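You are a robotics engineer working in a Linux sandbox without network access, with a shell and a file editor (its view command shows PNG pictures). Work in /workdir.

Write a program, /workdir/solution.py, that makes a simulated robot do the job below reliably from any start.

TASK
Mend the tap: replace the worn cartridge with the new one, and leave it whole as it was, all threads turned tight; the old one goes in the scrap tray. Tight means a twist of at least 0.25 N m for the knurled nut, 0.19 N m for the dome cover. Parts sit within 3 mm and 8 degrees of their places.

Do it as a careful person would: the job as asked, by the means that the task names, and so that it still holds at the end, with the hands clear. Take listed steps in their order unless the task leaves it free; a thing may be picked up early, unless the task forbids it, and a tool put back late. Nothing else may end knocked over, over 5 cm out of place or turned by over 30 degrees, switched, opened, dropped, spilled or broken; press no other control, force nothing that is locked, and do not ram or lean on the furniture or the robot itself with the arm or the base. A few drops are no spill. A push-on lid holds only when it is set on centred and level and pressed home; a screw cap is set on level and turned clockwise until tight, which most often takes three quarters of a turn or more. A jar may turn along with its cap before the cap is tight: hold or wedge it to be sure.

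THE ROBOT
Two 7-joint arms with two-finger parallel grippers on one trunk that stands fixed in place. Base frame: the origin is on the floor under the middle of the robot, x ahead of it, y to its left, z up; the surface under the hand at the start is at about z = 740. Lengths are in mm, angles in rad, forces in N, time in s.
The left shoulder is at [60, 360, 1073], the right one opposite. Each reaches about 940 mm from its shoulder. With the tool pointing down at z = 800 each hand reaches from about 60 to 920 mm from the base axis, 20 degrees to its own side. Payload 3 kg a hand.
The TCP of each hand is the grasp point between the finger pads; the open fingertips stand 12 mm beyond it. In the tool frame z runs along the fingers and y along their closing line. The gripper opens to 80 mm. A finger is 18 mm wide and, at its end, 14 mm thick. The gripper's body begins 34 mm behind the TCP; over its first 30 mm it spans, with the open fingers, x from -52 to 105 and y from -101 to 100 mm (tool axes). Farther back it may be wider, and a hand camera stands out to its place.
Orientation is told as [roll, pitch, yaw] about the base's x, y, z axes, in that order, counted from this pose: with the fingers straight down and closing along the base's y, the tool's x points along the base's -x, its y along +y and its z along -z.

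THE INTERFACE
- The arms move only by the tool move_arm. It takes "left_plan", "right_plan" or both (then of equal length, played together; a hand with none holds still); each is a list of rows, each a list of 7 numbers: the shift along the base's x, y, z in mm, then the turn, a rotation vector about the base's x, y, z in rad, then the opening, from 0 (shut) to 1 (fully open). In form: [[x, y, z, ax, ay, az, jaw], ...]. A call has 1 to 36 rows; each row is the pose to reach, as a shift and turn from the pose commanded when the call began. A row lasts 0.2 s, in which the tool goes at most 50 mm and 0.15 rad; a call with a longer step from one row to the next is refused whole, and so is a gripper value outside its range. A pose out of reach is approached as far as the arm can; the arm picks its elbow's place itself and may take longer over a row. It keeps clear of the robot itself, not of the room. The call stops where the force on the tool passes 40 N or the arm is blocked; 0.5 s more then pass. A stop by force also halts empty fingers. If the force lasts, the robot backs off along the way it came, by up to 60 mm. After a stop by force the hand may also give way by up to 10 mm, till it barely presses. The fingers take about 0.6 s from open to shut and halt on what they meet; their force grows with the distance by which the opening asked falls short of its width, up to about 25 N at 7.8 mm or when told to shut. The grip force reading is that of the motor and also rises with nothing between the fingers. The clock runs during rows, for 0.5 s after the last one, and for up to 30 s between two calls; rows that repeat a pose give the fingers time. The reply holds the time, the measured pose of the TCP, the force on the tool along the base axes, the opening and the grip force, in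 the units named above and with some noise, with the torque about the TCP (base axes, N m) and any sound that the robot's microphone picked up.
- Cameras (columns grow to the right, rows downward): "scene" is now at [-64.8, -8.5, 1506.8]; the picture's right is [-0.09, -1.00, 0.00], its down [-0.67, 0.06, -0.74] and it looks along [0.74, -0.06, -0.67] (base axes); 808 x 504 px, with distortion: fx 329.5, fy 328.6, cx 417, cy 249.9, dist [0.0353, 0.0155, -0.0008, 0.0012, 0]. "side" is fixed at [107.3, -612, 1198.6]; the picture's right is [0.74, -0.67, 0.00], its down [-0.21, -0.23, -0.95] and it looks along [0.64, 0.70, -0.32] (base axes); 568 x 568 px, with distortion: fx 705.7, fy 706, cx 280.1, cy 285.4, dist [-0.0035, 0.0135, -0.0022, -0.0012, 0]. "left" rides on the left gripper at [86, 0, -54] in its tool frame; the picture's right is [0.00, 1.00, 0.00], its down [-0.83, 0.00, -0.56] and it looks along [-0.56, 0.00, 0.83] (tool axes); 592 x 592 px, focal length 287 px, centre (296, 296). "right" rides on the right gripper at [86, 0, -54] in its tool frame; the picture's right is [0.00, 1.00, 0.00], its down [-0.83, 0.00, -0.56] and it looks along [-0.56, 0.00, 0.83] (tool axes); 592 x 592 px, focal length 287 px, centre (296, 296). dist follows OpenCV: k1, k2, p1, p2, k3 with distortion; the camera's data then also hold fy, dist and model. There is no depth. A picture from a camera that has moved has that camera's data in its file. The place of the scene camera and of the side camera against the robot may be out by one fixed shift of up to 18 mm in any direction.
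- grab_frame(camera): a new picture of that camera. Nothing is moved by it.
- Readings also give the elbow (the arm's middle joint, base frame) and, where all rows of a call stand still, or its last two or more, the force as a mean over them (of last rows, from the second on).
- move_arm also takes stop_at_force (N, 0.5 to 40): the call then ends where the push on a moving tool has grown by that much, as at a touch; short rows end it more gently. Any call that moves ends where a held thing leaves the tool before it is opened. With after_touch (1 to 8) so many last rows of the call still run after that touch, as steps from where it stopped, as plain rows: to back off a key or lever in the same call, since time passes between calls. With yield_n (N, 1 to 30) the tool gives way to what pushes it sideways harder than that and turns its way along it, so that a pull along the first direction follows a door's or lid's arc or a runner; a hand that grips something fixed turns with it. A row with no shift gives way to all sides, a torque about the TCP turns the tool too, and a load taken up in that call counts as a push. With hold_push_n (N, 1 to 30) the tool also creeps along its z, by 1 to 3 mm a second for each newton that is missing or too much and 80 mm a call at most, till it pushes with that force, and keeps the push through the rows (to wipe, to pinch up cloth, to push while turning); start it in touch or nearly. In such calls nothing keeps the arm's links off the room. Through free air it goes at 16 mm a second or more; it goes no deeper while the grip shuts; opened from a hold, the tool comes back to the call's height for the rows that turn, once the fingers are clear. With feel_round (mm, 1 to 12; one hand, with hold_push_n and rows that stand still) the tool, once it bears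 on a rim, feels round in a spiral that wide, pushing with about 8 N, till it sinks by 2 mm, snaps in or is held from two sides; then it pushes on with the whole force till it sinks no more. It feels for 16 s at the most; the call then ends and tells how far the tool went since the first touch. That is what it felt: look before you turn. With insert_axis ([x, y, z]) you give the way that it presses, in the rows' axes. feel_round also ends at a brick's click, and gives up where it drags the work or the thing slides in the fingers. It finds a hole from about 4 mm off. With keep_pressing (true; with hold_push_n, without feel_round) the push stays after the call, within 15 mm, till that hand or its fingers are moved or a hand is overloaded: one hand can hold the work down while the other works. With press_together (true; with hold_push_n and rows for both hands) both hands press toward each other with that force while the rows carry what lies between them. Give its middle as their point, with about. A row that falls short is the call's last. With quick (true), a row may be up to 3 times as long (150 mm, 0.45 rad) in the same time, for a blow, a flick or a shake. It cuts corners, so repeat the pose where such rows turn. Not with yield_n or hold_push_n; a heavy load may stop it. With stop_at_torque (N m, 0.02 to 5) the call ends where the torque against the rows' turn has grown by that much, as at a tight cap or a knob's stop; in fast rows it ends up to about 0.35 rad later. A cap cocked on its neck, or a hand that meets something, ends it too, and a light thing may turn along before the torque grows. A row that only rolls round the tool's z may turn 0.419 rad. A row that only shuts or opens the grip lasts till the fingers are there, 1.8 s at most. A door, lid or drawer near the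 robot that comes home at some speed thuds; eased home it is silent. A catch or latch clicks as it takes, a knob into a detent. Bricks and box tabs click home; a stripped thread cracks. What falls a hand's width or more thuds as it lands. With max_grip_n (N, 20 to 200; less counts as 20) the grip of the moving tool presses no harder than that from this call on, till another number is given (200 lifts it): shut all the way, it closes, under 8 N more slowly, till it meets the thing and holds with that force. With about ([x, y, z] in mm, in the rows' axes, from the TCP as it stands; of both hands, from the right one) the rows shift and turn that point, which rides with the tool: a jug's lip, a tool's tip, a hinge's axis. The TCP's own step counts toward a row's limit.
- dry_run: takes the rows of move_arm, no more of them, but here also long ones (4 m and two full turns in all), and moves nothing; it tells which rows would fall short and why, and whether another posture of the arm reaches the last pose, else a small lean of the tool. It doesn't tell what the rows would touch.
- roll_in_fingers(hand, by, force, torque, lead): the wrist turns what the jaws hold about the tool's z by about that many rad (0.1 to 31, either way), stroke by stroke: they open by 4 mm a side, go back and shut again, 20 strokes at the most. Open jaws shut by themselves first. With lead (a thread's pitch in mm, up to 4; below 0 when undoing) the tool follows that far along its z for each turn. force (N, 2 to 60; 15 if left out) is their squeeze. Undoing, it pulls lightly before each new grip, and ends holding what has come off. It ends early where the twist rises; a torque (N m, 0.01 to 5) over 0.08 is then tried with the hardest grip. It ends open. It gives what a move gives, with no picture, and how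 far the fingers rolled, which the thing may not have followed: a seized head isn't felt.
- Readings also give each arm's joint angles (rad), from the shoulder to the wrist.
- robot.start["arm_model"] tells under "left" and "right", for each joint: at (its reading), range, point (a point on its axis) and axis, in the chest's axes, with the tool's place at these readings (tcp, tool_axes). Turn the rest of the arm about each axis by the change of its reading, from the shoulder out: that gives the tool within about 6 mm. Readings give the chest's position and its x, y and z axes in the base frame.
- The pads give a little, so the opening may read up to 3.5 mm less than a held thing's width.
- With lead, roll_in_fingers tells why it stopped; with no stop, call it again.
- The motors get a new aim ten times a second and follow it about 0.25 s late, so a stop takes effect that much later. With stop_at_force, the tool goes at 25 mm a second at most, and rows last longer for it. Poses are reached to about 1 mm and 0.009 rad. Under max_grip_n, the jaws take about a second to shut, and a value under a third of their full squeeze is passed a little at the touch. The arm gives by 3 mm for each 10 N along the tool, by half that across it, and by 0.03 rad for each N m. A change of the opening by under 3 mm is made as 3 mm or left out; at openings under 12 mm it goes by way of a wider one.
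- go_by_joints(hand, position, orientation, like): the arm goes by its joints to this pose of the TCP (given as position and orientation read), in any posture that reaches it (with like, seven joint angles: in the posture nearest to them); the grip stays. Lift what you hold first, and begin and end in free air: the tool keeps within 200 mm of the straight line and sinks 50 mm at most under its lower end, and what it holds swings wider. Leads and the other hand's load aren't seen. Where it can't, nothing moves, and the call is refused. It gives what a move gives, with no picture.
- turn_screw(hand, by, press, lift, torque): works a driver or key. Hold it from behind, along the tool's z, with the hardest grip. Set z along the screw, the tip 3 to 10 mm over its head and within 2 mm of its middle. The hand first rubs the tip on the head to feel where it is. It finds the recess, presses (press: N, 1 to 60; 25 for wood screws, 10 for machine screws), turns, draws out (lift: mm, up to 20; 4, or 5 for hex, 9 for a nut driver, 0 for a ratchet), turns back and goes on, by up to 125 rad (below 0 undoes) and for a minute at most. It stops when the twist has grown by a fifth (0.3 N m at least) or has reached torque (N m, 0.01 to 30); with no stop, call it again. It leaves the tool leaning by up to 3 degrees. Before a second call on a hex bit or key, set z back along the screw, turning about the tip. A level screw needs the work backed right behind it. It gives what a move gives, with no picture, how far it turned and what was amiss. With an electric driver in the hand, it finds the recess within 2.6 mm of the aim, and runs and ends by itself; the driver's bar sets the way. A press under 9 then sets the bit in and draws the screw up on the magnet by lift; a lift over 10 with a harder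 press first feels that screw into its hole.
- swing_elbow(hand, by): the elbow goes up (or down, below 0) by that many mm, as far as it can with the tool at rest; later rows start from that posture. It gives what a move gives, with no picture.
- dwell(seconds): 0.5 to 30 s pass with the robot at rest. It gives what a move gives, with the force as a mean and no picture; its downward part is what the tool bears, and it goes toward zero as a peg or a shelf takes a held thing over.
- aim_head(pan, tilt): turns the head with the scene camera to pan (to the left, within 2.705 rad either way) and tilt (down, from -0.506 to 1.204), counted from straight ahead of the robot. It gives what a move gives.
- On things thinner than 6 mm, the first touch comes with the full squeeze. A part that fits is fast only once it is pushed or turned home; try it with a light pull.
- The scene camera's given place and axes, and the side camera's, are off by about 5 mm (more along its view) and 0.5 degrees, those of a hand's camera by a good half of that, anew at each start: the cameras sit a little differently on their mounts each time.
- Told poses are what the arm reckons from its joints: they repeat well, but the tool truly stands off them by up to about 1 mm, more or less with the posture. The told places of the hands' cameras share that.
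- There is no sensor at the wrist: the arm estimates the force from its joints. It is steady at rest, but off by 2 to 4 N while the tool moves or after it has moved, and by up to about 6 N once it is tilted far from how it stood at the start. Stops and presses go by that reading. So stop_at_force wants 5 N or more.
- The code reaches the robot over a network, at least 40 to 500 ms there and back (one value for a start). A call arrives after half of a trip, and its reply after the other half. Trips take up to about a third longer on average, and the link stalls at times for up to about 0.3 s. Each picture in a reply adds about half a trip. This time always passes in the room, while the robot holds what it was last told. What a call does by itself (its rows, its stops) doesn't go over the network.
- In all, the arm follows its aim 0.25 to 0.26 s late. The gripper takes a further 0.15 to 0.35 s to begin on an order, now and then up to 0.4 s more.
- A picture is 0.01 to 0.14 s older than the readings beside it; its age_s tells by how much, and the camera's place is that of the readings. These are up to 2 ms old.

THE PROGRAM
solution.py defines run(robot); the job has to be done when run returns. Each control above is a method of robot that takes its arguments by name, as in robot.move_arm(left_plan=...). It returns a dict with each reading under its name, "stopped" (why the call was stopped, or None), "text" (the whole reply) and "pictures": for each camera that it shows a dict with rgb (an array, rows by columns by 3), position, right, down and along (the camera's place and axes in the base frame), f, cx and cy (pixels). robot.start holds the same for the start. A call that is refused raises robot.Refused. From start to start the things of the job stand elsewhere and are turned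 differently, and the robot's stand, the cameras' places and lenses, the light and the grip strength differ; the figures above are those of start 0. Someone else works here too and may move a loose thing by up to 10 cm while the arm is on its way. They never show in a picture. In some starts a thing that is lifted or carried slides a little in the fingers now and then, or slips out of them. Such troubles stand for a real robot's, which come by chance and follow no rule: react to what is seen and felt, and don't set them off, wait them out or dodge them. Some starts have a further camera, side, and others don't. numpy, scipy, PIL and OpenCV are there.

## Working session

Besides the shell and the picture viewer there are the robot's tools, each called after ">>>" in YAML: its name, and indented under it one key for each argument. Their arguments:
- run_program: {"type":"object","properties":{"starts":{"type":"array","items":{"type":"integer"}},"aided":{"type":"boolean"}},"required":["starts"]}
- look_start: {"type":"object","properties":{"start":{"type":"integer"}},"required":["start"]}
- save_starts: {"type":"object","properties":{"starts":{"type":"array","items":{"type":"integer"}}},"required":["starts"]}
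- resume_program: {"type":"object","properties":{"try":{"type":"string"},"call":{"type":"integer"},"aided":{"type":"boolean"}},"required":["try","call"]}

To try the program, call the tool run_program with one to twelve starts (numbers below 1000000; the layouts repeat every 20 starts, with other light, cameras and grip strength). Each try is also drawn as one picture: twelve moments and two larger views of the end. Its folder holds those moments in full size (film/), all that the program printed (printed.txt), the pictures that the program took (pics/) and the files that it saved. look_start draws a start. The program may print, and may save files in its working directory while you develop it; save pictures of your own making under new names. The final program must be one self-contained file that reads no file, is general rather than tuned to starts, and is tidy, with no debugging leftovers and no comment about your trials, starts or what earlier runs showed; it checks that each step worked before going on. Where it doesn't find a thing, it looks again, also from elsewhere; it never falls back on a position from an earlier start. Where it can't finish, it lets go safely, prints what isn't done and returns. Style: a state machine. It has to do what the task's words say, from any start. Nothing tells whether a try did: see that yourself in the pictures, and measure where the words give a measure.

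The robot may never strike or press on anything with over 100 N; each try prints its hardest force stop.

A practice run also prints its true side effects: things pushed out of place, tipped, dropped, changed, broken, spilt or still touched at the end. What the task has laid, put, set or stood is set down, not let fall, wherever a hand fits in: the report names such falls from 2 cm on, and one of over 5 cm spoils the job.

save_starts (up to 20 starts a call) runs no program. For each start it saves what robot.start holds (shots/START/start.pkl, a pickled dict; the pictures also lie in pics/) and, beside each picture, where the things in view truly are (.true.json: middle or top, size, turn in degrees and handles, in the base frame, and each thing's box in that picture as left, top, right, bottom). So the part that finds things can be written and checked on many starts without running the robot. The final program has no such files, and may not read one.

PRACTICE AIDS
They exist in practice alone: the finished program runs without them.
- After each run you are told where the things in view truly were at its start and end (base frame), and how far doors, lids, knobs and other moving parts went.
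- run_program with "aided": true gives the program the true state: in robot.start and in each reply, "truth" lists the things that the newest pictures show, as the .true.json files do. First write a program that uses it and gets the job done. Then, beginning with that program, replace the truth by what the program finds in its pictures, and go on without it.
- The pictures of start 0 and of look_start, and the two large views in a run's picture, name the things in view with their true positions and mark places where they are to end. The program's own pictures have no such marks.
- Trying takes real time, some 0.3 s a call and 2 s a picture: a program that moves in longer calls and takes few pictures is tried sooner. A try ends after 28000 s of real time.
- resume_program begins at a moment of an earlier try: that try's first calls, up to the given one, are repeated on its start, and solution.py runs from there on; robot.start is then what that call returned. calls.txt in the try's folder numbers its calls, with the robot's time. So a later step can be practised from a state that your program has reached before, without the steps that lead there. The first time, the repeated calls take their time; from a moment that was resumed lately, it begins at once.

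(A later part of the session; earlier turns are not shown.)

```bash
cd /workdir; grep -v 'picture\|  move\|  dry' runs/056_start19/log.txt | awk '$1>=350' | cut -c1-200 | head -150
```

```text
 353  611.1 HELD new cartridge True [ 1.4 -1.   0.4] tilt 0.3 | [ 551.1 -159.6  763.9] yaw 44.2 tilt 0.4 ERR [ 0.2 -0.6 -0.1] -0.8 truetilt 0
 353  611.1 STATE SEAT new cartridge left
 357  617.5 PRINT INJECT new cartridge at [ 83.7  46.6 216.7] tilt [0.0, 0.0]
 357  617.5 PRINT SEAT: injected
 357  617.5 STATE RECOVER new cartridge left
 357  617.5 STATE CHOOSE new cartridge left
 357  617.5 STATE CHECK_PLACE new cartridge left
 363  624.2 ASKEW 0.24 0.00 new cartridge tilt 106 mid [630.   59.4 821.7] | truth [527.0, 67.0, 771.0] 90
 366  635.2 LEADS [(54, 533, 65)] | truth [527.0, 67.0, 771.0]
 372  654.9 ASKEW 0.65 0.49 new cartridge tilt 89 mid [525.1  64.2 768.9] | truth [527.0, 67.0, 771.0] 90
 372  654.9 LOCATE new cartridge [561.1  63.  768.1] yaw -136.9 tilt 88.7 ERR [35.6 -4.1 23.1] -134.9 truetilt 90
 372  654.9 STATE PICK_UP new cartridge left
 375  663.0 SPOT [568.2 375.2 752.2]
 375  663.0 STANCE None
 375  663.0 STATE DRAG new cartridge left
 376  663.0 STANCE (array([528.3,  50.4, 786. ]), np.float64(1.2), np.float64(-0.68), 0.0)
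 385  682.5 STATE CHECK_PLACE new cartridge left
 392  692.9 ASKEW 0.34 0.62 new cartridge tilt 119 mid [543.7  35.2 775.1] | truth [527.0, 59.0, 771.0] 90
 395  698.0 LEADS [(62, 535, 56)] | truth [527.0, 59.0, 771.0]
 401  715.3 ASKEW 0.72 0.77 new cartridge tilt 93 mid [525.   57.  769.5] | truth [527.0, 59.0, 771.0] 90
 401  715.3 LOCATE new cartridge [561.   56.3 771.3] yaw -97.5 tilt 92.9 ERR [35.5 -2.8 22.3] -96.5 truetilt 90
 401  715.3 STATE PICK_UP new cartridge left
 404  724.7 SPOT [568.2 375.2 752.2]
 404  724.7 STANCE None
 404  724.7 STATE DRAG new cartridge left
 405  724.7 STANCE (array([528. ,  42.9, 798.4]), np.float64(1.2), np.float64(-0.85), 0.0)
 414  744.3 STATE CHECK_PLACE new cartridge left
 421  754.6 ASKEW 0.33 0.47 new cartridge tilt 108 mid [541.1  31.1 782.3] | truth [527.0, 61.0, 771.0] 90
 424  759.1 LEADS [(63, 536, 59)] | truth [527.0, 61.0, 771.0]
 430  773.5 ASKEW 0.66 0.75 new cartridge tilt 92 mid [525.4  59.6 768.4] | truth [527.0, 61.0, 771.0] 90
 430  773.5 LOCATE new cartridge [561.4  59.8 769.8] yaw -155.0 tilt 92.2 ERR [35.9 -1.2 21.8] -155.0 truetilt 90
 430  773.5 STATE PICK_UP new cartridge left
 433  780.9 SPOT [568.2 375.2 752.2]
 433  780.9 STANCE None
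 433  780.9 STATE DRAG new cartridge left
 434  780.9 STANCE (array([528.4,  45.7, 798.4]), np.float64(1.2), np.float64(-0.85), 0.0)
 443  799.7 STATE CHECK_PLACE new cartridge left
 450  810.4 ASKEW 0.33 0.37 new cartridge tilt 109 mid [542.   30.6 785.1] | truth [527.0, 53.0, 771.0] 90
 453  815.2 LEADS [(58, 534, 52)] | truth [527.0, 53.0, 771.0]
 459  831.7 ASKEW 0.78 0.60 new cartridge tilt 90 mid [525.4  51.8 769.4] | truth [527.0, 53.0, 771.0] 90
 459  831.7 LOCATE new cartridge [561.4  52.8 769.2] yaw 93.1 tilt 89.8 ERR [35.9 -0.2 20.2] 91.1 truetilt 90
 459  831.7 STATE PICK_UP new cartridge left
 462  840.7 SPOT [568.2 375.2 752.2]
 462  840.7 STANCE None
 462  840.7 STATE DRAG new cartridge left
 463  840.7 STANCE (array([527.6,  38.4, 783.9]), np.float64(-2.0), np.float64(0.85), 0.0)
 474  865.1 STATE CHECK_PLACE new cartridge left
 481  874.6 ASKEW 0.41 0.62 new cartridge tilt 113 mid [548.1  26.  776.1] | truth [528.0, 46.0, 770.0] 90
 484  880.6 LEADS [(60, 537, 45)] | truth [528.0, 46.0, 770.0]
 490  898.4 ASKEW 0.77 0.76 new cartridge tilt 91 mid [526.4  45.5 767.3] | truth [528.0, 46.0, 770.0] 90
 490  898.4 LOCATE new cartridge [562.1  49.9 767.7] yaw -111.5 tilt 90.6 ERR [35.6  4.  22.7] -118.5 truetilt 90
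 490  898.4 STATE PICK_UP new cartridge left
 493  906.5 SPOT [568.2 375.2 752.2]
 493  906.5 STANCE None
 493  906.5 STATE DRAG new cartridge left
 494  906.5 STANCE (array([531.5,  32.4, 784.7]), np.float64(-1.8), np.float64(0.68), 0.0)
 503  927.6 STATE CHECK_PLACE new cartridge left
 510  936.1 ASKEW 0.32 0.49 new cartridge tilt 107 mid [547.6  19.7 784.1] | truth [529.0, 47.0, 771.0] 90
 514  941.7 LEADS [(59, 537, 47)] | truth [529.0, 47.0, 771.0]
 520  956.4 ASKEW 0.78 0.76 new cartridge tilt 91 mid [527.1  46.8 768. ] | truth [529.0, 47.0, 771.0] 90
 520  956.4 LOCATE new cartridge [562.8  51.6 768.5] yaw -119.3 tilt 90.9 ERR [35.3  4.8 23.5] -127.3 truetilt 90
 520  956.4 STATE PICK_UP new cartridge left
 521  964.4 TWISTED left [ 2.1  0.7 -2.5  2.6  0.4  1.2 -0.7]
 522  970.3    go_b l 0   {'hand': 'left', 'position': [399.9, 485.9, 1091.7], 'orientation': [0.0, -0.002, 0.002], 'like': [0.119, -0.26, 0.086, 2.194, 0.023, 1.208, 0.194]} -> [399.9, 486.2, 1091.7]
 522  970.3 UNTWIST left [-0.  -0.6 -0.3  2.6 -0.2  1.2 -0.2]
 525  973.5 SPOT [568.2 375.2 752.2]
 525  973.5 STANCE None
 525  973.5 STATE DRAG new cartridge left
 526  973.5 STANCE (array([535.1,  34.3, 787.9]), np.float64(-1.6), np.float64(0.51), 0.0)
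 535  993.6 STATE CHECK_PLACE new cartridge left
 542 1001.8 ASKEW 0.38 0.74 new cartridge tilt 114 mid [549.4  19.9 778.2] | truth [530.0, 40.0, 770.0] 90
 545 1007.7 LEADS [(64, 539, 40)] | truth [530.0, 40.0, 770.0]
 551 1024.5 ASKEW 0.79 0.57 new cartridge tilt 88 mid [528.5  40.  769.4] | truth [530.0, 40.0, 770.0] 90
 551 1024.5 LOCATE new cartridge [564.2  44.6 768.3] yaw -107.8 tilt 88.3 ERR [35.7  4.8 23.3] -115.8 truetilt 90
 551 1024.5 STATE PICK_UP new cartridge left
 554 1033.9 SPOT [568.2 375.2 752.2]
 554 1033.9 STANCE None
 554 1033.9 STATE DRAG new cartridge left
 555 1033.9 STANCE (array([533.6,  26.9, 786.5]), np.float64(-1.8), np.float64(0.68), 0.0)
 564 1057.1 STATE CHECK_PLACE new cartridge left
 571 1066.3 ASKEW 0.38 0.71 new cartridge tilt 114 mid [546.3  13.  774.7] | truth [532.0, 36.0, 769.0] 90
 575 1073.2 LEADS [(65, 540, 35)] | truth [532.0, 36.0, 769.0]
 581 1088.1 ASKEW 0.79 0.78 new cartridge tilt 90 mid [529.9  36.5 769.3] | truth [532.0, 36.0, 769.0] 90
 581 1088.1 LOCATE new cartridge [565.9  35.9 769.2] yaw -89.9 tilt 89.8 ERR [32.4 -0.1 21.2] 91.1 truetilt 90
 581 1088.1 STATE PICK_UP new cartridge left
 584 1096.9 SPOT [568.2 375.2 752.2]
 584 1096.9 STANCE None
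 584 1096.9 STATE DRAG new cartridge left
 585 1096.9 STANCE (array([535. ,  22.2, 786.4]), np.float64(-1.8), np.float64(0.68), 0.0)
 595 1120.5 STATE CHECK_PLACE new cartridge left
 602 1129.2 ASKEW 0.42 0.63 new cartridge tilt 92 mid [529.1  25.1 771.5] | truth [532.0, 31.0, 768.0] 90
 605 1134.2 LEADS [(64, 539, 31)] | truth [532.0, 31.0, 768.0]
 611 1151.8 ASKEW 0.79 0.63 new cartridge tilt 88 mid [530.1  30.6 768.8] | truth [532.0, 31.0, 768.0] 90
 611 1151.8 LOCATE new cartridge [565.9  27.7 767.7] yaw 113.6 tilt 88.2 ERR [32.4 -3.2 24.7] -61.4 truetilt 90
 611 1151.8 STATE PICK_UP new cartridge left
 614 1159.5 SPOT [568.2 375.2 752.2]
 614 1159.5 STANCE None
 614 1159.5 STATE DRAG new cartridge left
 615 1159.5 STANCE (array([538.1,  16.2, 788.3]), np.float64(-1.6), np.float64(0.51), 0.0)
 625 1182.5 STATE CHECK_PLACE new cartridge left
 632 1190.6 ASKEW 0.26 0.40 new cartridge tilt 101 mid [541.1   6.1 785.1] | truth [529.0, 40.0, 769.0] 90
 635 1194.8 LEADS [(61, 537, 40)] | truth [529.0, 40.0, 769.0]
 641 1209.1 ASKEW 0.75 0.81 new cartridge tilt 89 mid [527.5  40.1 768.2] | truth [529.0, 40.0, 769.0] 90
 641 1209.1 LOCATE new cartridge [563.4  37.4 767.9] yaw 37.8 tilt 89.4 ERR [32.9 -2.5 18.9] -138.2 truetilt 90
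 641 1209.1 STATE PICK_UP new cartridge left
 644 1216.7 SPOT [568.2 375.2 752.2]
 644 1216.7 STANCE None
 644 1216.7 STATE DRAG new cartridge left
 645 1216.7 STANCE (array([532.6,  25.3, 785.3]), np.float64(-1.8), np.float64(0.68), 0.0)
 654 1238.5 STATE CHECK_PLACE new cartridge left
 661 1247.2 ASKEW 0.37 0.76 new cartridge tilt 101 mid [526.9  20.  772.8] | truth [528.0, 33.0, 768.0] 90
 664 1253.3 LEADS [(62, 536, 32)] | truth [528.0, 33.0, 768.0]
 670 1268.8 ASKEW 0.78 0.54 new cartridge tilt 88 mid [526.8  32.6 768.9] | truth [528.0, 33.0, 768.0] 90
 670 1268.8 LOCATE new cartridge [562.6  29.  767.9] yaw -97.9 tilt 88.4 ERR [33.1 -3.9 24.9] 88.1 truetilt 90
 670 1268.8 STATE PICK_UP new cartridge left
 673 1277.4 SPOT [568.2 375.2 752.2]
 673 1277.4 STANCE None
 673 1277.4 STATE DRAG new cartridge left
 674 1277.4 STANCE (array([534.8,  18. , 788.4]), np.float64(-1.6), np.float64(0.51), 0.0)
 683 1298.6 STATE CHECK_PLACE new cartridge left
 690 1306.7 ASKEW 0.16 0.20 new cartridge tilt 113 mid [544.8  16.  772.7] | truth [526.0, 50.0, 770.0] 90
 693 1311.1 LEADS [(55, 534, 51)] | truth [526.0, 50.0, 770.0]
 699 1326.4 ASKEW 0.73 0.70 new cartridge tilt 90 mid [524.7  50.6 767.6] | truth [526.0, 50.0, 770.0] 90
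 699 1326.4 LOCATE new cartridge [560.6  47.5 767.9] yaw 67.9 tilt 90.4 ERR [36.1 -2.6 20.9] 72.9 truetilt 90
 699 1326.4 STATE PICK_UP new cartridge left
 702 1336.8 SPOT [568.2 375.2 752.2]
 702 1336.8 STANCE None
 702 1336.8 STATE DRAG new cartridge left
 703 1336.8 STANCE (array([526.9,  36.2, 782.3]), np.float64(-2.0), np.float64(0.85), 0.0)
 713 1359.8 STATE CHECK_PLACE new cartridge left
 721 1371.5 ASKEW 0.38 0.68 new cartridge tilt 113 mid [539.6  21.9 773.1] | truth [526.0, 45.0, 769.0] 90
 724 1377.2 LEADS [(59, 533, 45)] | truth [526.0, 45.0, 769.0]
 731 1395.2 ASKEW 0.76 0.55 new cartridge tilt 89 mid [524.2  44.9 768.7] | truth [526.0, 45.0, 769.0] 90
 731 1395.2 LOCATE new cartridge [560.2  44.  768.2] yaw -92.3 tilt 89.2 ERR [32.7 -1.  20.2] 88.7 truetilt 90
 731 1395.2 STATE PICK_UP new cartridge left
 732 1403.8 TWISTED left [ 2.1  0.7 -2.6  2.6  0.4  1.2 -0.7]
 733 1409.1    go_b l 0   {'hand': 'left', 'position': [398.9, 485.0, 1092.6], 'orientation': [-0.005, 0.004, -0.003], 'like': [0.119, -0.26, 0.086, 2.194, 0.023, 1.208, 0.194]} -> [398.6, 485.3, 1093
 733 1409.1 UNTWIST left [-0.  -0.6 -0.3  2.6 -0.2  1.2 -0.2]
 736 1412.3 SPOT [568.2 375.2 752.2]
 736 1412.3 STANCE None
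 736 1412.3 STATE DRAG new cartridge left
 737 1412.3 STANCE (array([526.4,  31.1, 783.3]), np.float64(-2.0), np.float64(0.85), 0.0)
 746 1433.4 STATE CHECK_PLACE new cartridge left
 753 1442.8 ASKEW 0.37 0.62 new cartridge tilt 114 mid [541.9  15.5 777.8] | truth [527.0, 39.0, 768.0] 90
 756 1449.0 LEADS [(61, 535, 38)] | truth [527.0, 39.0, 768.0]
 762 1466.2 ASKEW 0.78 0.57 new cartridge tilt 88 mid [524.8  39.2 768.2] | truth [527.0, 39.0, 768.0] 90
 762 1466.2 LOCATE new cartridge [560.8  40.6 767. ] yaw -100.6 tilt 88.0 ERR [32.3  1.5 24. ] 77.4 truetilt 90
 762 1466.2 STATE PICK_UP new cartridge left
 765 1475.4 SPOT [568.2 375.2 752.2]
 765 1475.4 STANCE None
```

```bash
cd /workdir && awk '$1>=1402' runs/056_start19/log.txt | grep -v picture | cut -c1-220; echo; awk '$1>=240 && $1<=330' runs/056_start15/log.txt | grep -v 'picture' | cut -c1-220
```

```text
1402 2602.7    move l 2 [0. 0. 0.] 0.00  -> [689.4, 95.0, 871.5] [0.003, -0.004, -0.811] F [-1.3, 1.0, -0.3] Mz -0.01 op 66.6 0.1 
1402 2602.7 TWIST 0.88
1402 2602.7 PRINT The dome cover is tight at 0.88 N m.
1403 2604.1    move l 4 [ 0.   0.  82.5] 0.00  -> [688.5, 93.8, 952.2] [0.0, -0.002, -0.843] F [-1.9, 1.4, -1.4] Mz -0.02 op 66.6 0.1 
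1405 2606.3    move l 3 [ 46.6 -52.3   0. ] 0.00  -> [733.8, 41.6, 952.1] [0.0, -0.002, -0.845] F [-0.8, 1.3, -0.8] Mz -0.09 op 66.6 0.0 
1406 2606.3 TAP [689.   93.5 752.2] yaw 179.6 tilt 0.0 ERR [-1.  -1.5  0.2] -0.4 truetilt 0 [0.78, 0.75]
1406 2606.3 STATE CHOOSE dome cover left
1406 2606.3 STATE PICK_UP lever left
1407 2610.7    move l 17 [-335.2  444.1  140. ] 0.84  -> [399.2, 486.2, 1092.4] [-0.003, -0.001, -0.003] F [-1.6, 0.1, -1.2] Mz -0.08 op 66.6 0.0 
1407 2610.7 TWISTED left [-1.3 -0.8  0.7  2.6  0.6  1.3 -0.9]
1408 2613.5    go_b l 0   {'hand': 'left', 'position': [399.2, 486.2, 1092.4], 'orientation': [-0.003, -0.001, -0.003], 'like': [0.119, -0.26, 0.086, 2.194, 0.023, 1.208, 0.194]} -> [399.0, 486.4, 1092.9] [-0.007, -0.005
1408 2613.5 UNTWIST left [-0.  -0.6 -0.3  2.6 -0.2  1.2 -0.2]
1410 2619.3    move l 25 [  73.5 -679.1 -125.6] -2.93  -> [472.4, -193.4, 967.3] [0.002, 0.0, -2.934] F [-0.2, 0.7, 0.0] Mz -0.1 op 66.6 0.0 
1411 2620.8    move l 3 [  8.8 -81.5 -15.1] -0.35  -> [480.4, -274.6, 951.2] [0.001, 0.005, 2.997] F [-1.7, 0.4, -0.3] Mz -0.12 op 66.6 0.0 
1412 2620.8 LOCATE lever [ 565.8 -287.7  752.1] yaw -79.6 tilt 0.0 ERR [-0.7 -1.3  0.1] -0.6 truetilt 0
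1413 2627.0    move l 25 [-72.6 678.5 125. ] 2.93  -> [408.9, 404.2, 1077.2] [0.007, 0.0, -0.351] F [-2.1, -0.9, -0.7] Mz -0.11 op 66.6 0.1 
1414 2628.5    move l 3 [-8.7 81.4 15. ] 0.35  -> [399.8, 485.4, 1091.8] [0.005, 0.004, -0.003] F [-0.8, 0.6, -1.9] Mz -0.03 op 66.6 0.1 
1416 2632.1    move r 10 [ 251.8  198.6 -140. ] 0.00  -> [650.1, -288.2, 952.1] [0.003, -0.002, 0.002] F [-1.2, 0.1, 1.2] Mz -0.03 op 36.7 0.1 
1417 2633.7    move r 1 [1.7 0.5 0.1] -0.00  -> [652.0, -286.8, 951.1] [0.003, -0.002, 0.002] F [-1.3, -1.0, 1.4] Mz 0.26 op 36.7 0.1 
1418 2633.7 LOCATE lever [ 566.5 -286.5  751.9] yaw -80.7 tilt 0.0 ERR [-0.  -0.1 -0.1] -1.7 truetilt 0
1419 2633.7 STANCE (array([ 566.5, -286.5,  766.9]), np.float64(-0.81), 0.0, 0.0)
1420 2636.3    move r 7 [-85.3   1.2   0. ] -0.81  -> [566.6, -285.2, 951.4] [0.002, -0.006, -0.808] F [2.2, -1.4, 1.7] Mz -0.07 op 63.7 0.0 
1421 2637.1    move r 1 [-0.1 -1.3  0.8] 0.00  -> [566.7, -286.0, 952.6] [-0.005, 0.004, -0.807] F [1.2, -1.4, 2.1] Mz 0.08 op 63.7 0.0 
1422 2639.0    move r 6 [   0.     0.  -144.9] 0.00  -> [567.1, -286.4, 807.9] [-0.005, 0.004, -0.807] F [0.1, 0.2, 1.4] Mz 0.04 op 63.7 0.1 
1424 2640.1    move r 1 [-1.  -0.1  0. ] 0.00  -> [565.8, -286.2, 807.9] [-0.005, 0.002, -0.807] F [0.1, 0.3, 0.8] Mz 0.07 op 63.7 0.0 
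1425 2642.9    move r 11 [  0.    0.  -40.4] 0.00 {'stop_at_force': 10} -> [565.6, -286.9, 766.9] [-0.005, 0.004, -0.807] F [-1.1, -1.2, 1.9] Mz 0.15 op 63.7 0.0 
1426 2644.9    move r 2 [0. 0. 0.] 0.00 {'max_grip_n': 200} -> [565.6, -286.8, 767.1] [0.0, 0.007, -0.806] F [-0.1, -0.4, 1.8] Mz 0.17 op 42.8 31.7 
1427 2646.1    move r 3 [ 0.  0. 12.] 0.00 {'stop_at_force': 11} -> [565.7, -287.2, 778.7] [0.0, 0.009, -0.806] F [0.0, -0.1, 0.4] Mz -0.03 op 42.8 32.3 
1428 2646.1 HELD lever True [-0.2 -1.4  0.8] tilt 0.4 | [ 564.4 -287.9  764.5] yaw -80.7 tilt 0.9 ERR [-1.1  0.6  1.5] -1.7 truetilt 1
1428 2646.1 STATE SEAT lever right
1430 2648.6    move r 7 [  0.    0.  173.3] 0.00  -> [565.4, -287.3, 952.8] [0.0, 0.009, -0.806] F [-0.4, 0.8, -1.0] Mz 0.21 op 42.8 31.6 
1431 2654.2    move r 25 [ 43.1 224.3   0. ] 2.99  -> [609.3, -62.4, 952.7] [0.0, 0.002, 2.178] F [0.0, -0.3, 0.4] Mz 0.19 op 42.8 31.9 
1432 2657.5    move r 13 [ 22.4 116.6   0. ] 1.55  -> [631.3, 54.4, 952.2] [0.0, 0.005, -2.551] F [-0.4, -0.2, -0.6] Mz 0.04 op 42.8 31.8 
1433 2657.5 TAP [688.9  94.4 752.2] yaw 179.8 tilt 0.0 ERR [-1.1 -0.6  0.2] -0.2 truetilt 0 [0.8, 0.75]
1434 2659.0    move r 3 [57.9 40.1  0. ] 0.00  -> [689.1, 94.4, 953.1] [0.0, 0.007, -2.543] F [-0.2, -0.7, -1.0] Mz 0.12 op 42.8 31.8 
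1435 2660.1    move r 2 [  0.    0.  -27.8] 0.00  -> [689.2, 94.5, 924.8] [0.0, 0.006, -2.545] F [-0.3, 0.6, 1.6] Mz 0.03 op 42.8 31.8 
1436 2660.1 HELD lever False [ 3.2 -1.1 -1.2] tilt 4.0 | [686.9  94.3 908.6] yaw 179.6 tilt 4.3 ERR [-0.4  1.6  7.6] -1.4 truetilt 4
1436 2660.1 PRINT SEAT: the lever has slid in the fingers
1436 2660.1 STATE RECOVER lever right
1437 2661.6    move r 2 [ 0.   0.  27.4] 0.00  -> [689.0, 94.6, 952.0] [-0.005, 0.0, -2.543] F [-0.1, -0.3, -1.1] Mz 0.16 op 42.8 32.1 
1439 2665.6    move r 12 [-140.5 -385.6   20. ] -0.30  -> [549.3, -290.8, 971.7] [-0.002, 0.003, -2.845] F [-0.4, -0.4, -0.3] Mz -0.05 op 42.8 31.4 
1440 2665.6 SPOT [ 567.8 -285.2  752.2]
1440 2665.6 STATE PUT_DOWN lever right
1441 2665.6 STANCE (array([ 564.3, -285.4,  768.3]), np.float64(0.4), np.float64(-0.07), 0.0)
1442 2671.9    move r 25 [ 15.1   5.4 -19.2] -2.92  -> [564.3, -284.6, 953.1] [-0.003, -0.002, 0.525] F [-0.2, -0.1, 0.9] Mz 0.22 op 42.8 32.4 
1443 2673.5    move r 1 [ 0.6  0.2 -0.8] -0.12  -> [564.3, -286.1, 952.1] [-0.002, 0.0, 0.403] F [0.3, 0.5, 0.4] Mz -0.03 op 42.8 32.0 
1444 2675.3    move r 6 [   0.     0.  -138.9] -0.00  -> [563.9, -285.3, 813.2] [-0.005, -0.072, 0.399] F [1.5, 0.3, 1.5] Mz 0.03 op 42.8 32.1 
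1445 2675.3 HELD lever False [ 0.4  0.3 -1.5] tilt 4.3 | [ 564.2 -284.9  796.7] yaw -11.7 tilt 0.2 ERR [-0.1  0.3 -0.3] -1.7 truetilt 0
1446 2676.4    move r 1 [ 3.1 -0.3  0. ] 0.00  -> [567.2, -286.0, 813.0] [-0.003, -0.068, 0.4] F [0.5, 0.8, 1.1] Mz 0.22 op 42.8 32.3 
1447 2679.7    move r 13 [  0.    0.  -38.4] 0.00 {'stop_at_force': 8} -> [567.7, -286.2, 775.3] [-0.003, -0.068, 0.4] F [0.7, 0.0, -0.2] Mz 0.21 op 42.8 32.0 
1448 2682.2    move r 12 [  0.   0. -14.] 0.00 {'stop_at_force': 6} -> [567.8, -286.3, 767.5] [-0.004, -0.07, 0.4] F [-0.1, 0.0, 1.5] Mz 0.16 op 42.8 32.4 ['stopped in row 10 (right hand): the force on the tool changed b
1449 2683.3    move r 2 [ 0.   0.  -2.5] 0.00  -> [567.8, -286.3, 767.4] [-0.002, -0.072, 0.401] F [-1.9, -0.6, 5.9] Mz 0.15 op 42.8 32.2 
1450 2684.1    move r 1 [0.  0.  2.5] 0.00  -> [567.8, -286.3, 767.4] [-0.002, -0.072, 0.401] F [0.2, 0.1, 0.9] Mz 0.16 op 42.8 32.2 
1451 2685.5    move r 2 [0. 0. 0.] 0.00  -> [567.8, -286.3, 767.4] [-0.002, -0.072, 0.401] F [0.0, 0.1, 1.4] Mz 0.16 op 56.0 0.0 
1452 2687.8    move r 8 [  0.    0.  184.7] 0.00  -> [567.4, -286.6, 951.8] [0.002, -0.069, 0.402] F [0.8, 0.3, 0.8] Mz 0.05 op 56.0 0.1 
1452 2687.8 STATE CHECK_PLACE lever right
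1454 2689.2    move r 3 [79.6 34.   0. ] 0.00  -> [647.5, -252.2, 952.1] [0.0, 0.0, 0.401] F [-0.7, -0.2, 2.6] Mz -0.01 op 56.0 0.1 
1455 2689.2 LOCATE lever [ 567.3 -286.2  752. ] yaw -10.0 tilt 0.0 ERR [-1. -0.  0.] 0.0 truetilt 0
1455 2689.2 STATE CHOOSE lever right
1455 2689.2 STATE PICK_UP lever right
1457 2690.5    move r 1 [-0.9 -0.4  0. ] -0.00  -> [646.8, -252.2, 951.8] [0.002, -0.004, 0.401] F [-0.5, -0.6, 2.4] Mz 0.2 op 56.0 0.0 
1458 2690.5 LOCATE lever [ 567. -286.  752.] yaw -9.9 tilt 0.0 ERR [-1.3  0.1  0. ] 0.1 truetilt 0
1459 2690.5 STANCE (array([ 567., -286.,  767.]), np.float64(0.43), 0.0, 0.0)
1460 2692.2    move r 3 [-79.4 -33.3   0. ] 0.03  -> [566.8, -285.6, 952.1] [0.003, -0.005, 0.433] F [1.3, -0.7, 1.8] Mz -0.03 op 63.9 0.1 
1461 2694.1    move r 6 [   0.     0.  -144.8] 0.00  -> [566.4, -285.6, 807.4] [0.003, -0.003, 0.433] F [-1.2, -0.1, 1.4] Mz 0.09 op 63.9 0.1 
1463 2695.2    move r 1 [-0.3 -0.5  0. ] 0.00  -> [566.3, -285.8, 807.2] [0.004, -0.002, 0.433] F [-1.2, -0.2, 1.0] Mz 0.11 op 63.9 0.1 
1464 2698.0    move r 11 [  0.    0.  -40.4] 0.00 {'stop_at_force': 10} -> [566.4, -286.2, 766.8] [0.003, -0.002, 0.431] F [0.0, -0.8, 1.1] Mz 0.09 op 63.9 0.0 
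1465 2700.4    move r 2 [0. 0. 0.] 0.00 {'max_grip_n': 200} -> [566.2, -286.2, 766.7] [0.003, -0.002, 0.431] F [0.0, -0.8, 1.1] Mz 0.15 op 43.0 31.8 
1466 2701.6    move r 3 [ 0.  0. 12.] 0.00 {'stop_at_force': 11} -> [566.7, -286.2, 778.6] [0.003, -0.002, 0.431] F [0.3, -0.7, -1.5] Mz 0.2 op 43.0 32.0 
1467 2701.6 HELD lever True [ 1.5  0.4 -0.6] tilt 0.6 | [ 567.8 -285.2  763. ] yaw -9.9 tilt 0.5 ERR [-0.5 -0.  -1. ] 0.1 truetilt 0
1467 2701.6 STATE SEAT lever right
1469 2704.1    move r 7 [  0.    0.  173.2] 0.00  -> [566.5, -286.2, 951.8] [0.003, -0.002, 0.431] F [0.3, 0.3, 0.4] Mz 0.27 op 43.0 32.3 
1470 2709.7    move r 25 [ 57.5 304.9   0. ] 2.96  -> [624.2, 19.0, 952.0] [0.004, 0.003, -2.896] F [-0.5, 0.0, -0.4] Mz 0.15 op 43.0 31.2 
1471 2711.0    move r 3 [ 6.9 36.6  0. ] 0.36  -> [630.6, 55.4, 952.2] [0.007, 0.003, -2.538] F [0.4, -1.1, -1.1] Mz -0.07 op 43.0 31.6 
1472 2711.0 TAP [688.4  94.9 752.2] yaw 179.8 tilt 0.0 ERR [-1.6 -0.1  0.2] -0.2 truetilt 0 [0.79, 0.67]
1473 2712.3    move r 2 [57.3 40.1  0. ] -0.00  -> [688.6, 94.3, 952.2] [0.002, -0.002, -2.541] F [0.6, 0.3, 0.0] Mz -0.07 op 43.0 32.1 
1474 2713.4    move r 2 [  0.    0.  -26.4] 0.00  -> [688.5, 95.2, 926.5] [0.0, 0.0, -2.539] F [-0.7, 0.4, 0.4] Mz 0.2 op 43.0 32.2 
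1475 2713.4 HELD lever False [ 5.  -0.9 -1.1] tilt 2.3 | [684.5  93.3 910.5] yaw 180.0 tilt 2.3 ERR [-1.8  0.3  3.5] -0.0 truetilt 2
1475 2713.4 PRINT SEAT: the lever has slid in the fingers
1475 2713.4 STATE RECOVER lever right
1476 2714.7    move r 2 [ 0.   0.  25.7] 0.00  -> [688.4, 94.9, 951.4] [0.0, -0.002, -2.539] F [0.5, 0.0, -0.5] Mz 0.14 op 43.0 31.7 
1478 2718.3    move r 12 [-160.3 -365.8   20. ] -0.30  -> [528.2, -270.4, 970.9] [0.002, 0.0, -2.841] F [0.2, 0.4, 0.6] Mz 0.2 op 43.0 31.8 
1479 2718.3 SPOT [ 547.3 -264.6  752.2]
1479 2718.3 STATE PUT_DOWN lever right
1480 2718.3 STANCE (array([ 542.3, -265.8,  768.2]), np.float64(0.4), np.float64(-0.04), 0.0)
1481 2724.5    move r 25 [ 13.6   4.6 -19.2] -2.93  -> [541.0, -265.5, 951.7] [0.002, 0.0, 0.519] F [0.9, -0.2, 1.0] Mz 0.03 op 42.8 31.6 
1482 2725.4    move r 1 [ 0.5  0.2 -0.8] -0.12  -> [541.9, -265.9, 951.4] [0.005, 0.0, 0.4] F [0.2, 0.9, -1.4] Mz 0.09 op 42.8 31.9 
1483 2727.2    move r 6 [   0.    0. -139.] -0.00  -> [542.4, -266.0, 812.0] [0.002, -0.037, 0.403] F [1.3, 0.4, 0.4] Mz 0.03 op 42.8 31.4 
1484 2727.2 HELD lever False [ 2.1  0.5 -1.1] tilt 4.6 | [ 543.5 -264.9  796. ] yaw -11.5 tilt 2.6 ERR [-0.9 -0.4  3. ] -0.5 truetilt 2
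1485 2728.3    move r 1 [ 3.4 -0.   0. ] 0.00  -> [545.4, -266.0, 812.5] [0.002, -0.037, 0.403] F [0.4, 0.4, 0.6] Mz 0.11 op 42.8 32.0 
1486 2731.5    move r 13 [  0.    0.  -38.2] 0.00 {'stop_at_force': 8} -> [545.5, -265.7, 774.1] [0.002, -0.037, 0.403] F [0.4, 0.1, 1.0] Mz 0.22 op 42.8 31.5 
1487 2733.9    move r 12 [  0.   0. -14.] 0.00 {'stop_at_force': 6} -> [545.9, -265.9, 767.4] [0.002, -0.037, 0.403] F [1.4, 0.5, 1.1] Mz 0.11 op 42.8 31.9 ['stopped in row 9 (right hand): the force on the tool changed b
1488 2735.0    move r 2 [ 0.   0.  -2.5] -0.00  -> [545.8, -265.9, 767.3] [0.002, -0.04, 0.403] F [-0.9, -0.5, 6.6] Mz 0.1 op 42.8 31.9 
1489 2735.8    move r 1 [0.  0.  2.5] 0.00  -> [545.8, -266.0, 767.3] [0.002, -0.04, 0.403] F [0.8, -0.5, 1.5] Mz 0.24 op 42.8 32.2 
1490 2737.2    move r 2 [0. 0. 0.] 0.00  -> [545.8, -266.0, 767.3] [0.002, -0.04, 0.403] F [0.9, -0.1, 1.5] Mz 0.26 op 56.0 0.0 
1491 2739.5    move r 8 [  0.    0.  184.8] 0.00  -> [545.5, -264.5, 952.2] [0.0, -0.042, 0.403] F [1.6, 0.2, -0.4] Mz 0.15 op 56.0 0.0 
1491 2739.5 STATE CHECK_PLACE lever right
1492 2742.8    move r 9 [-145.9 -220.4  140. ] -0.40  -> [399.8, -485.9, 1092.2] [0.002, -0.004, -0.005] F [-0.5, 0.3, 1.4] Mz 0.15 op 56.0 0.1 
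1492 2742.8 TWISTED right [-2.5  0.9  2.3  2.5 -0.6  1.4  0.2]
1493 2750.5    go_b r 0   {'hand': 'right', 'position': [399.8, -485.9, 1092.2], 'orientation': [0.002, -0.004, -0.005], 'like': [0.288, -0.098, 0.094, 1.991, 0.01, 1.244, 0.379]} -> [399.3, -486.3, 1091.8] [0.003, -0.00
1493 2750.5 UNTWIST right [ 0.2 -0.7 -0.5  2.6 -0.3  1.2 -0.1]
1495 2753.5    move r 11 [ 234.2  221.  -139.6] -0.00  -> [633.9, -264.9, 952.5] [0.002, 0.002, -0.009] F [-0.1, -1.6, 1.7] Mz 0.11 op 56.0 0.0 
1496 2753.5 LOCATE lever [ 546.5 -265.2  752. ] yaw -10.7 tilt 0.0 ERR [-1.  -0.7  0. ] 0.3 truetilt 0
1496 2753.5 STATE GIVE_UP lever right
1496 2753.5 STATE WITHDRAW lever right
1497 2756.8    move r 11 [-233.9 -221.4  139.7] 0.01  -> [399.1, -486.4, 1092.2] [-0.003, -0.003, 0.003] F [-0.1, -0.1, -0.1] Mz 0.11 op 79.9 0.1 
1497 2756.8 PRINT Not done: the lever is not fast in its place.
1497 2756.8 END cpu 621

 240  398.9    move r 5 [-71.    2.1   0. ] 0.60  -> [639.4, 49.0, 952.0] [0.002, -0.009, 0.614] F [-2.1, -1.6, 1.0] Mz 0.01 op 40.8 0.0 
 241  399.9    move r 2 [  0.   0. -32.] 0.00  -> [639.3, 49.2, 919.8] [0.003, -0.007, 0.611] F [-0.9, -0.3, 0.2] Mz 0.0 op 40.8 0.1 
 242  402.5    move r 10 [  0.   0. -38.] 0.00 {'stop_at_force': 10} -> [639.4, 49.2, 881.5] [0.003, -0.007, 0.611] F [-1.5, -1.3, -0.8] Mz 0.04 op 40.8 0.1 
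 243  404.1    move r 2 [0. 0. 0.] 0.00 {'max_grip_n': 200} -> [639.6, 49.0, 881.5] [0.002, -0.007, 0.611] F [-1.2, -2.3, -1.4] Mz -0.07 op 23.8 32.6 
 244  406.7    move r 10 [ 0.   0.  45.1] 0.00 {'stop_at_force': 11} -> [639.0, 48.9, 926.8] [0.003, -0.007, 0.611] F [0.2, -0.3, -0.7] Mz 0.09 op 23.8 32.6 
 245  406.7 HELD worn cartridge True [ 1.5  0.7 -0.1] tilt 1.8 | [639.4  49.2 874.7] yaw -179.4 tilt 1.4 ERR [ 0.9  2.2 -0.3] 0.6 truetilt 1
 245  406.7 STATE PUT_DOWN worn cartridge right
 247  408.4    move r 2 [ 0.   0.  42.6] 0.00  -> [639.0, 49.2, 968.9] [0.003, -0.005, 0.611] F [-0.4, -1.2, -1.6] Mz 0.11 op 23.8 33.5 
 248  409.2    move r 1 [ 0.5 -0.4  1.4] -0.00  -> [639.2, 48.7, 970.7] [-0.003, -0.002, 0.611] F [-0.4, -0.9, -1.1] Mz 0.02 op 23.8 33.2 
 249  411.8    move r 10 [  -3.9 -320.7   30. ] 0.00  -> [634.7, -272.1, 1001.1] [-0.003, -0.004, 0.611] F [-2.0, -1.6, -0.9] Mz -0.08 op 23.6 33.0 
 250  411.8 TRAY [ 622.7 -283.6  752.8] yaw 89.9 tilt 0.0 ERR [2.7 1.4 0.8] -90.1 truetilt 0
 251  411.8 STANCE (array([ 621.1, -283.9,  809. ]), np.float64(-0.2), np.float64(-0.03), 0.0)
 252  414.9    move r 7 [-14.6 -12.  -30. ] -0.81  -> [620.9, -283.6, 970.6] [-0.002, 0.002, -0.196] F [-1.9, 0.1, -0.5] Mz 0.02 op 23.6 32.9 
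 253  415.9    move r 2 [  0.    0.  -39.6] 0.00  -> [621.1, -284.0, 931.3] [0.0, 0.002, -0.199] F [-0.9, -1.2, 1.3] Mz 0.11 op 23.6 32.6 
 254  417.3    move r 3 [0. 0. 0.] 0.00  -> [621.2, -283.9, 931.4] [0.0, 0.002, -0.199] F [-0.9, -1.2, 1.3] Mz 0.09 op 33.6 0.0 ['heard: thud']
 254  417.3 PRINT INJECT worn cartridge at [ 21.8 332.5 178.1] tilt [0.0, 0.0]
 254  417.3 PRINT PUT_DOWN: injected
 254  417.3 STATE RECOVER worn cartridge right
 255  418.1    move r 1 [ 0.   0.  21.2] -0.00  -> [621.2, -284.3, 952.0] [0.0, 0.002, -0.199] F [-0.3, -0.3, 0.8] Mz -0.08 op 33.6 0.1 
 255  418.1 STATE CHOOSE worn cartridge right
 255  418.1 STATE CHECK_PLACE worn cartridge right
 257  419.3    move r 2 [21.1 -3.7 30. ] -0.00  -> [642.2, -287.8, 982.0] [-0.002, 0.002, -0.197] F [-1.8, -1.0, -1.3] Mz -0.02 op 33.6 0.1 
 258  419.3 TRAY [ 618.9 -283.1  752.6] yaw 90.2 tilt 0.0 ERR [-1.1  1.9  0.6] -89.8 truetilt 0
 260  420.9    move r 1 [ -1.4  -0.1 -30. ] 0.02  -> [640.6, -287.7, 953.4] [0.0, 0.0, -0.179] F [-0.9, 0.5, 0.7] Mz 0.04 op 33.6 0.1 
 263  425.6    move r 19 [-28.4  21.6   0. ] 2.20  -> [612.2, -266.0, 952.4] [-0.004, 0.004, 2.019] F [0.1, -1.8, 0.5] Mz 0.06 op 33.6 0.0 
 264  425.6 ASKEW 0.60 0.84 worn cartridge tilt 0 mid [ 627.  -282.   791.3] | truth [625.0, -283.0, 792.0] 0
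 266  432.8    move r 2 [-22.8  61.4   0. ] 0.00  -> [589.3, -204.3, 952.2] [-0.003, 0.005, 2.014] F [-0.7, -1.9, 1.3] Mz 0.0 op 33.6 0.1 
 267  432.8 LOCATE worn cartridge [ 626.8 -281.8  756.7] yaw 134.7 tilt 0.0 ERR [0.8 2.2 0.7] 0.7 truetilt 0
 267  432.8 STATE PICK_UP worn cartridge right
 268  432.8 STANCE (array([ 626.8, -281.8,  808.7]), np.float64(0.39), np.float64(0.0), np.float64(0.0))
 269  438.3    move r 14 [ 37.  -77.2   0. ] -1.63  -> [626.4, -281.5, 952.8] [0.002, 0.0, 0.384] F [-1.8, 2.1, 0.2] Mz 0.05 op 44.8 0.0 
 270  439.9    move r 5 [   0.     0.  -103.4] 0.00  -> [627.0, -282.0, 849.4] [0.001, 0.0, 0.386] F [-2.1, -0.7, 1.1] Mz 0.0 op 44.8 0.1 
 272  440.9    move r 1 [ 0.4 -0.2  0. ] 0.00  -> [626.8, -282.2, 849.2] [0.001, 0.0, 0.386] F [-2.6, -0.4, 0.6] Mz 0.03 op 44.8 0.0 
 273  443.7    move r 11 [  0.    0.  -40.5] 0.00 {'stop_at_force': 10} -> [626.7, -282.4, 808.3] [0.001, 0.0, 0.386] F [-2.4, -0.2, 0.3] Mz 0.03 op 44.8 0.1 
 274  445.1    move r 2 [0. 0. 0.] 0.00 {'max_grip_n': 200} -> [626.7, -282.4, 808.3] [0.001, 0.0, 0.386] F [-2.6, -0.2, 0.3] Mz 0.0 op 23.8 33.1 
 275  446.3    move r 3 [ 0.  0. 12.] 0.00 {'stop_at_force': 11} -> [626.8, -282.6, 820.6] [0.001, 0.0, 0.386] F [-1.6, -1.2, -0.4] Mz -0.07 op 23.8 32.8 
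 276  446.3 HELD worn cartridge True [ 1.7  1.3 -0.5] tilt 0.5 | [ 627.6 -281.1  768.1] yaw 134.7 tilt 0.5 ERR [1.6 3.  0.1] 0.7 truetilt 0
 276  446.3 STATE PUT_DOWN worn cartridge right
 278  448.7    move r 6 [  0.    0.  149.6] 0.00  -> [626.4, -281.9, 969.6] [0.001, 0.002, 0.386] F [0.9, 0.3, -2.2] Mz 0.04 op 23.8 33.3 
 279  449.5    move r 1 [10.2  6.4 30. ] 0.00  -> [637.3, -275.8, 999.4] [0.001, 0.002, 0.387] F [-1.7, -0.1, -0.5] Mz 0.09 op 23.8 32.8 
 280  449.5 TRAY [ 622.8 -283.1  752.8] yaw 90.2 tilt 0.0 ERR [2.8 1.9 0.8] -89.8 truetilt 0
 281  449.5 STANCE (array([ 621.8, -284.9,  809.3]), np.float64(0.4), np.float64(0.0), 0.0)
 282  451.6    move r 2 [-15.7  -9.4 -30. ] 0.01  -> [621.5, -285.5, 970.1] [0.002, 0.002, 0.396] F [-2.4, 1.8, 0.7] Mz 0.06 op 23.8 33.2 
 283  453.1    move r 5 [   0.    0. -116.] 0.00  -> [621.1, -285.0, 854.0] [0.002, 0.0, 0.396] F [-3.2, -2.2, 1.2] Mz -0.02 op 23.8 32.4 
 284  453.1 HELD worn cartridge True [ 2.2  0.8 -0.6] tilt 1.0 | [ 622.2 -284.   801.4] yaw 135.2 tilt 1.0 ERR [1.2 2.1 0.4] 0.2 truetilt 0
 285  454.5    move r 1 [-0.7  0.3  0. ] 0.00  -> [621.0, -285.1, 853.9] [0.002, 0.002, 0.396] F [-3.1, -2.1, 0.7] Mz -0.03 op 23.8 33.4 
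 286  457.7    move r 13 [  0.    0.  -38.7] 0.00 {'stop_at_force': 8} -> [620.9, -284.8, 815.4] [0.002, 0.002, 0.395] F [-0.7, -0.6, -0.1] Mz 0.04 op 23.8 33.0 
 287  460.1    move r 12 [  0.   0. -14.] 0.00 {'stop_at_force': 6} -> [621.5, -285.0, 808.4] [0.002, 0.002, 0.396] F [-1.6, 0.0, 0.3] Mz 0.05 op 23.8 33.1 ['stopped in row 9 (right hand): the force on the tool changed b
 288  461.1    move r 2 [ 0.   0.  -2.5] 0.00  -> [621.1, -284.8, 808.4] [0.003, 0.0, 0.396] F [-1.8, -0.7, 4.5] Mz 0.18 op 23.8 33.1 
 289  461.9    move r 1 [0.  0.  2.5] 0.00  -> [621.0, -284.8, 808.4] [0.002, 0.002, 0.396] F [-1.3, -0.2, 0.2] Mz 0.17 op 23.8 33.4 
 290  463.3    move r 2 [0. 0. 0.] 0.00  -> [621.1, -284.9, 808.4] [-0.001, -0.005, 0.396] F [-1.2, -0.7, 0.1] Mz 0.11 op 36.8 0.1 
 291  465.1    move r 6 [  0.    0.  144.2] 0.00  -> [621.2, -285.1, 952.8] [-0.001, -0.005, 0.396] F [-0.7, -0.8, -1.3] Mz 0.03 op 36.8 0.0 
 291  465.1 STATE CHECK_PLACE worn cartridge right
 293  466.2    move r 2 [19.7  9.6 30. ] 0.00  -> [640.0, -274.9, 982.0] [-0.001, -0.005, 0.396] F [-0.6, 0.9, -0.1] Mz -0.08 op 36.8 0.1 
 294  466.2 TRAY [ 622.8 -283.3  752.8] yaw 90.1 tilt 0.0 ERR [2.8 1.7 0.8] -89.9 truetilt 0
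 296  468.3    move r 3 [ 60.5  25.1 -30. ] 0.00  -> [700.9, -250.5, 953.0] [-0.001, -0.003, 0.396] F [-0.6, 0.1, 0.0] Mz 0.1 op 36.8 0.0 
 297  468.3 LOCATE worn cartridge [ 620.9 -283.8  756.6] yaw 134.5 tilt 0.0 ERR [-0.1  2.3  0.6] -0.5 truetilt 0
 297  468.3 STATE CHOOSE worn cartridge right
 297  468.3 STATE PICK_UP new cartridge right
 299  470.6    move r 6 [-121.3  144.5    0. ] 0.00  -> [579.8, -105.6, 951.9] [-0.003, -0.007, 0.394] F [-2.1, -0.1, -1.2] Mz -0.03 op 36.8 0.0 
 300  470.6 LOCATE new cartridge [ 501.1 -136.9  752.6] yaw 50.5 tilt 0.0 ERR [0.1 2.3 0.6] -0.5 truetilt 0
 301  475.0    move r 13 [-180.4 -380.2  140. ] -0.40  -> [400.0, -485.9, 1092.3] [0.0, -0.002, 0.004] F [-1.0, -0.8, 1.7] Mz 0.02 op 36.8 0.0 
 303  479.8    move l 20 [ 187.1 -622.9 -140. ] 0.00  -> [586.9, -136.5, 951.6] [0.004, -0.003, 0.0] F [2.6, -0.9, 0.6] Mz -0.07 op 60.4 0.0 
 304  479.8 LOCATE new cartridge [ 501.2 -138.8  752.7] yaw 50.6 tilt 0.0 ERR [0.2 0.4 0.7] -0.4 truetilt 0
 305  479.8 STANCE (array([ 501.2, -138.8,  804.7]), np.float64(0.28), 0.0, 0.0)
 306  481.6    move l 3 [-85.9  -1.9   0. ] 0.28  -> [500.9, -138.1, 951.6] [-0.002, -0.005, 0.285] F [0.5, -0.8, -1.6] Mz 0.05 op 44.4 0.1 
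 307  483.2    move l 5 [   0.     0.  -107.4] 0.00  -> [500.6, -138.9, 844.7] [0.0, -0.002, 0.281] F [1.2, 0.7, -0.9] Mz -0.06 op 44.4 0.0 
 309  484.2    move l 1 [-1.  -0.6  0. ] 0.00  -> [500.6, -138.8, 844.9] [0.0, -0.002, 0.281] F [1.2, 0.7, -1.0] Mz -0.06 op 44.4 0.2 
 310  487.0    move l 11 [  0.    0.  -40.5] 0.00 {'stop_at_force': 10} -> [500.0, -139.3, 804.2] [0.0, -0.002, 0.281] F [2.2, 0.2, 0.2] Mz 0.04 op 44.4 0.0 
 311  488.4    move l 2 [0. 0. 0.] 0.00 {'max_grip_n': 200} -> [499.9, -139.3, 804.2] [0.0, -0.002, 0.281] F [2.1, 0.3, 0.2] Mz 0.04 op 23.6 33.4 
 312  489.6    move l 3 [ 0.  0. 12.] 0.00 {'stop_at_force': 11} -> [499.7, -139.6, 816.1] [0.0, -0.002, 0.281] F [1.9, 0.4, -1.2] Mz 0.04 op 23.6 33.5 
 313  489.6 HELD new cartridge True [ 3.3  0.8 -0.9] tilt 1.4 | [ 501.9 -138.8  763.3] yaw 50.6 tilt 1.3 ERR [ 0.9  0.3 -0.7] -0.4 truetilt 0
 313  489.6 STATE SEAT new cartridge left
 315  492.2    move l 7 [  0.    0.  154.2] 0.00  -> [500.2, -139.2, 970.3] [0.0, -0.002, 0.281] F [0.2, -0.1, -1.4] Mz 0.06 op 23.6 33.1 
 316  497.8    move l 25 [ 59.7 167.1   0. ] -2.95  -> [559.4, 27.8, 971.0] [0.003, -0.002, -2.67] F [0.5, -1.3, -0.4] Mz 0.2 op 23.6 33.0 
 317  500.2    move l 9 [21.5 60.2  0. ] -1.06  -> [580.9, 88.1, 970.3] [0.003, -0.005, 2.546] F [1.0, -2.3, -0.9] Mz 0.03 op 23.6 33.1 
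 318  500.2 TAP [640.2  46.4 752.6] yaw -179.6 tilt 0.0 ERR [ 0.2 -0.8  0.6] -0.6 truetilt 0 [0.76, 0.83]
 319  501.8    move l 3 [ 58.8 -41.5   0. ] -0.00  -> [639.4, 46.0, 970.5] [0.002, -0.005, 2.548] F [0.2, 0.4, -1.9] Mz 0.04 op 23.6 32.5 
 320  503.0    move l 3 [  0.    0.  -41.4] 0.00  -> [640.4, 46.5, 929.1] [0.002, -0.005, 2.548] F [2.0, -1.1, -0.1] Mz 0.0 op 23.6 33.3 
 321  503.0 HELD new cartridge True [ 4.1 -0.9 -0.8] tilt 1.3 | [638.3  49.  876.3] yaw -179.5 tilt 1.0 ERR [-0.2  1.  -0.7] -0.5 truetilt 0
 322  504.7    move l 3 [ 1.8 -2.5 -5.5] -0.00  -> [641.5, 43.9, 923.6] [0.002, -0.005, 2.548] F [1.7, -1.2, -0.9] Mz -0.07 op 23.6 32.8 
 323  505.5    move l 1 [ 0.4 -0.   0. ] 0.00  -> [642.4, 43.9, 923.6] [0.002, -0.005, 2.545] F [1.4, -1.5, -0.7] Mz -0.16 op 23.6 33.2 
 324  507.6    move l 29 [  0.    0.  -42.7] 0.00 {'stop_at_force': 8} -> [642.1, 44.5, 917.9] [0.002, -0.007, 2.539] F [0.4, -0.9, -1.0] Mz 0.02 op 23.6 32.3 ['stopped in row 7 (left hand): the force on the tool changed
 325  508.6    move l 2 [ 0.   0.  -2.5] -0.00  -> [641.9, 44.5, 915.7] [-0.005, -0.004, 2.541] F [-0.6, 1.8, 1.7] Mz 0.02 op 23.6 32.8 
 326  509.4    move l 1 [0. 0. 0.] 0.00  -> [641.9, 44.4, 915.7] [-0.005, -0.004, 2.541] F [-0.3, 1.5, 1.2] Mz 0.03 op 23.6 33.1 
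 327  514.8    move l 24 [  0.    0.  -34.8] 0.00 {'stop_at_force': 8} -> [641.9, 44.6, 882.4] [-0.003, 0.0, 2.541] F [0.4, 3.9, 3.8] Mz 0.02 op 23.6 32.6 
 327  514.8 SINK True foot [-0.   0.8 -1. ]
 327  514.8 STATE FASTEN new cartridge left
 328  516.4    move l 2 [0. 0. 0.] 0.00  -> [641.8, 44.6, 882.3] [-0.003, 0.002, 2.539] F [1.1, -0.3, 1.1] Mz 0.03 op 36.8 0.0 
 329  517.6    move l 3 [ 0.  0. 72.] 0.00  -> [641.8, 44.1, 952.5] [-0.003, 0.002, 2.541] F [0.9, -1.4, -0.7] Mz 0.02 op 36.8 0.0 
```

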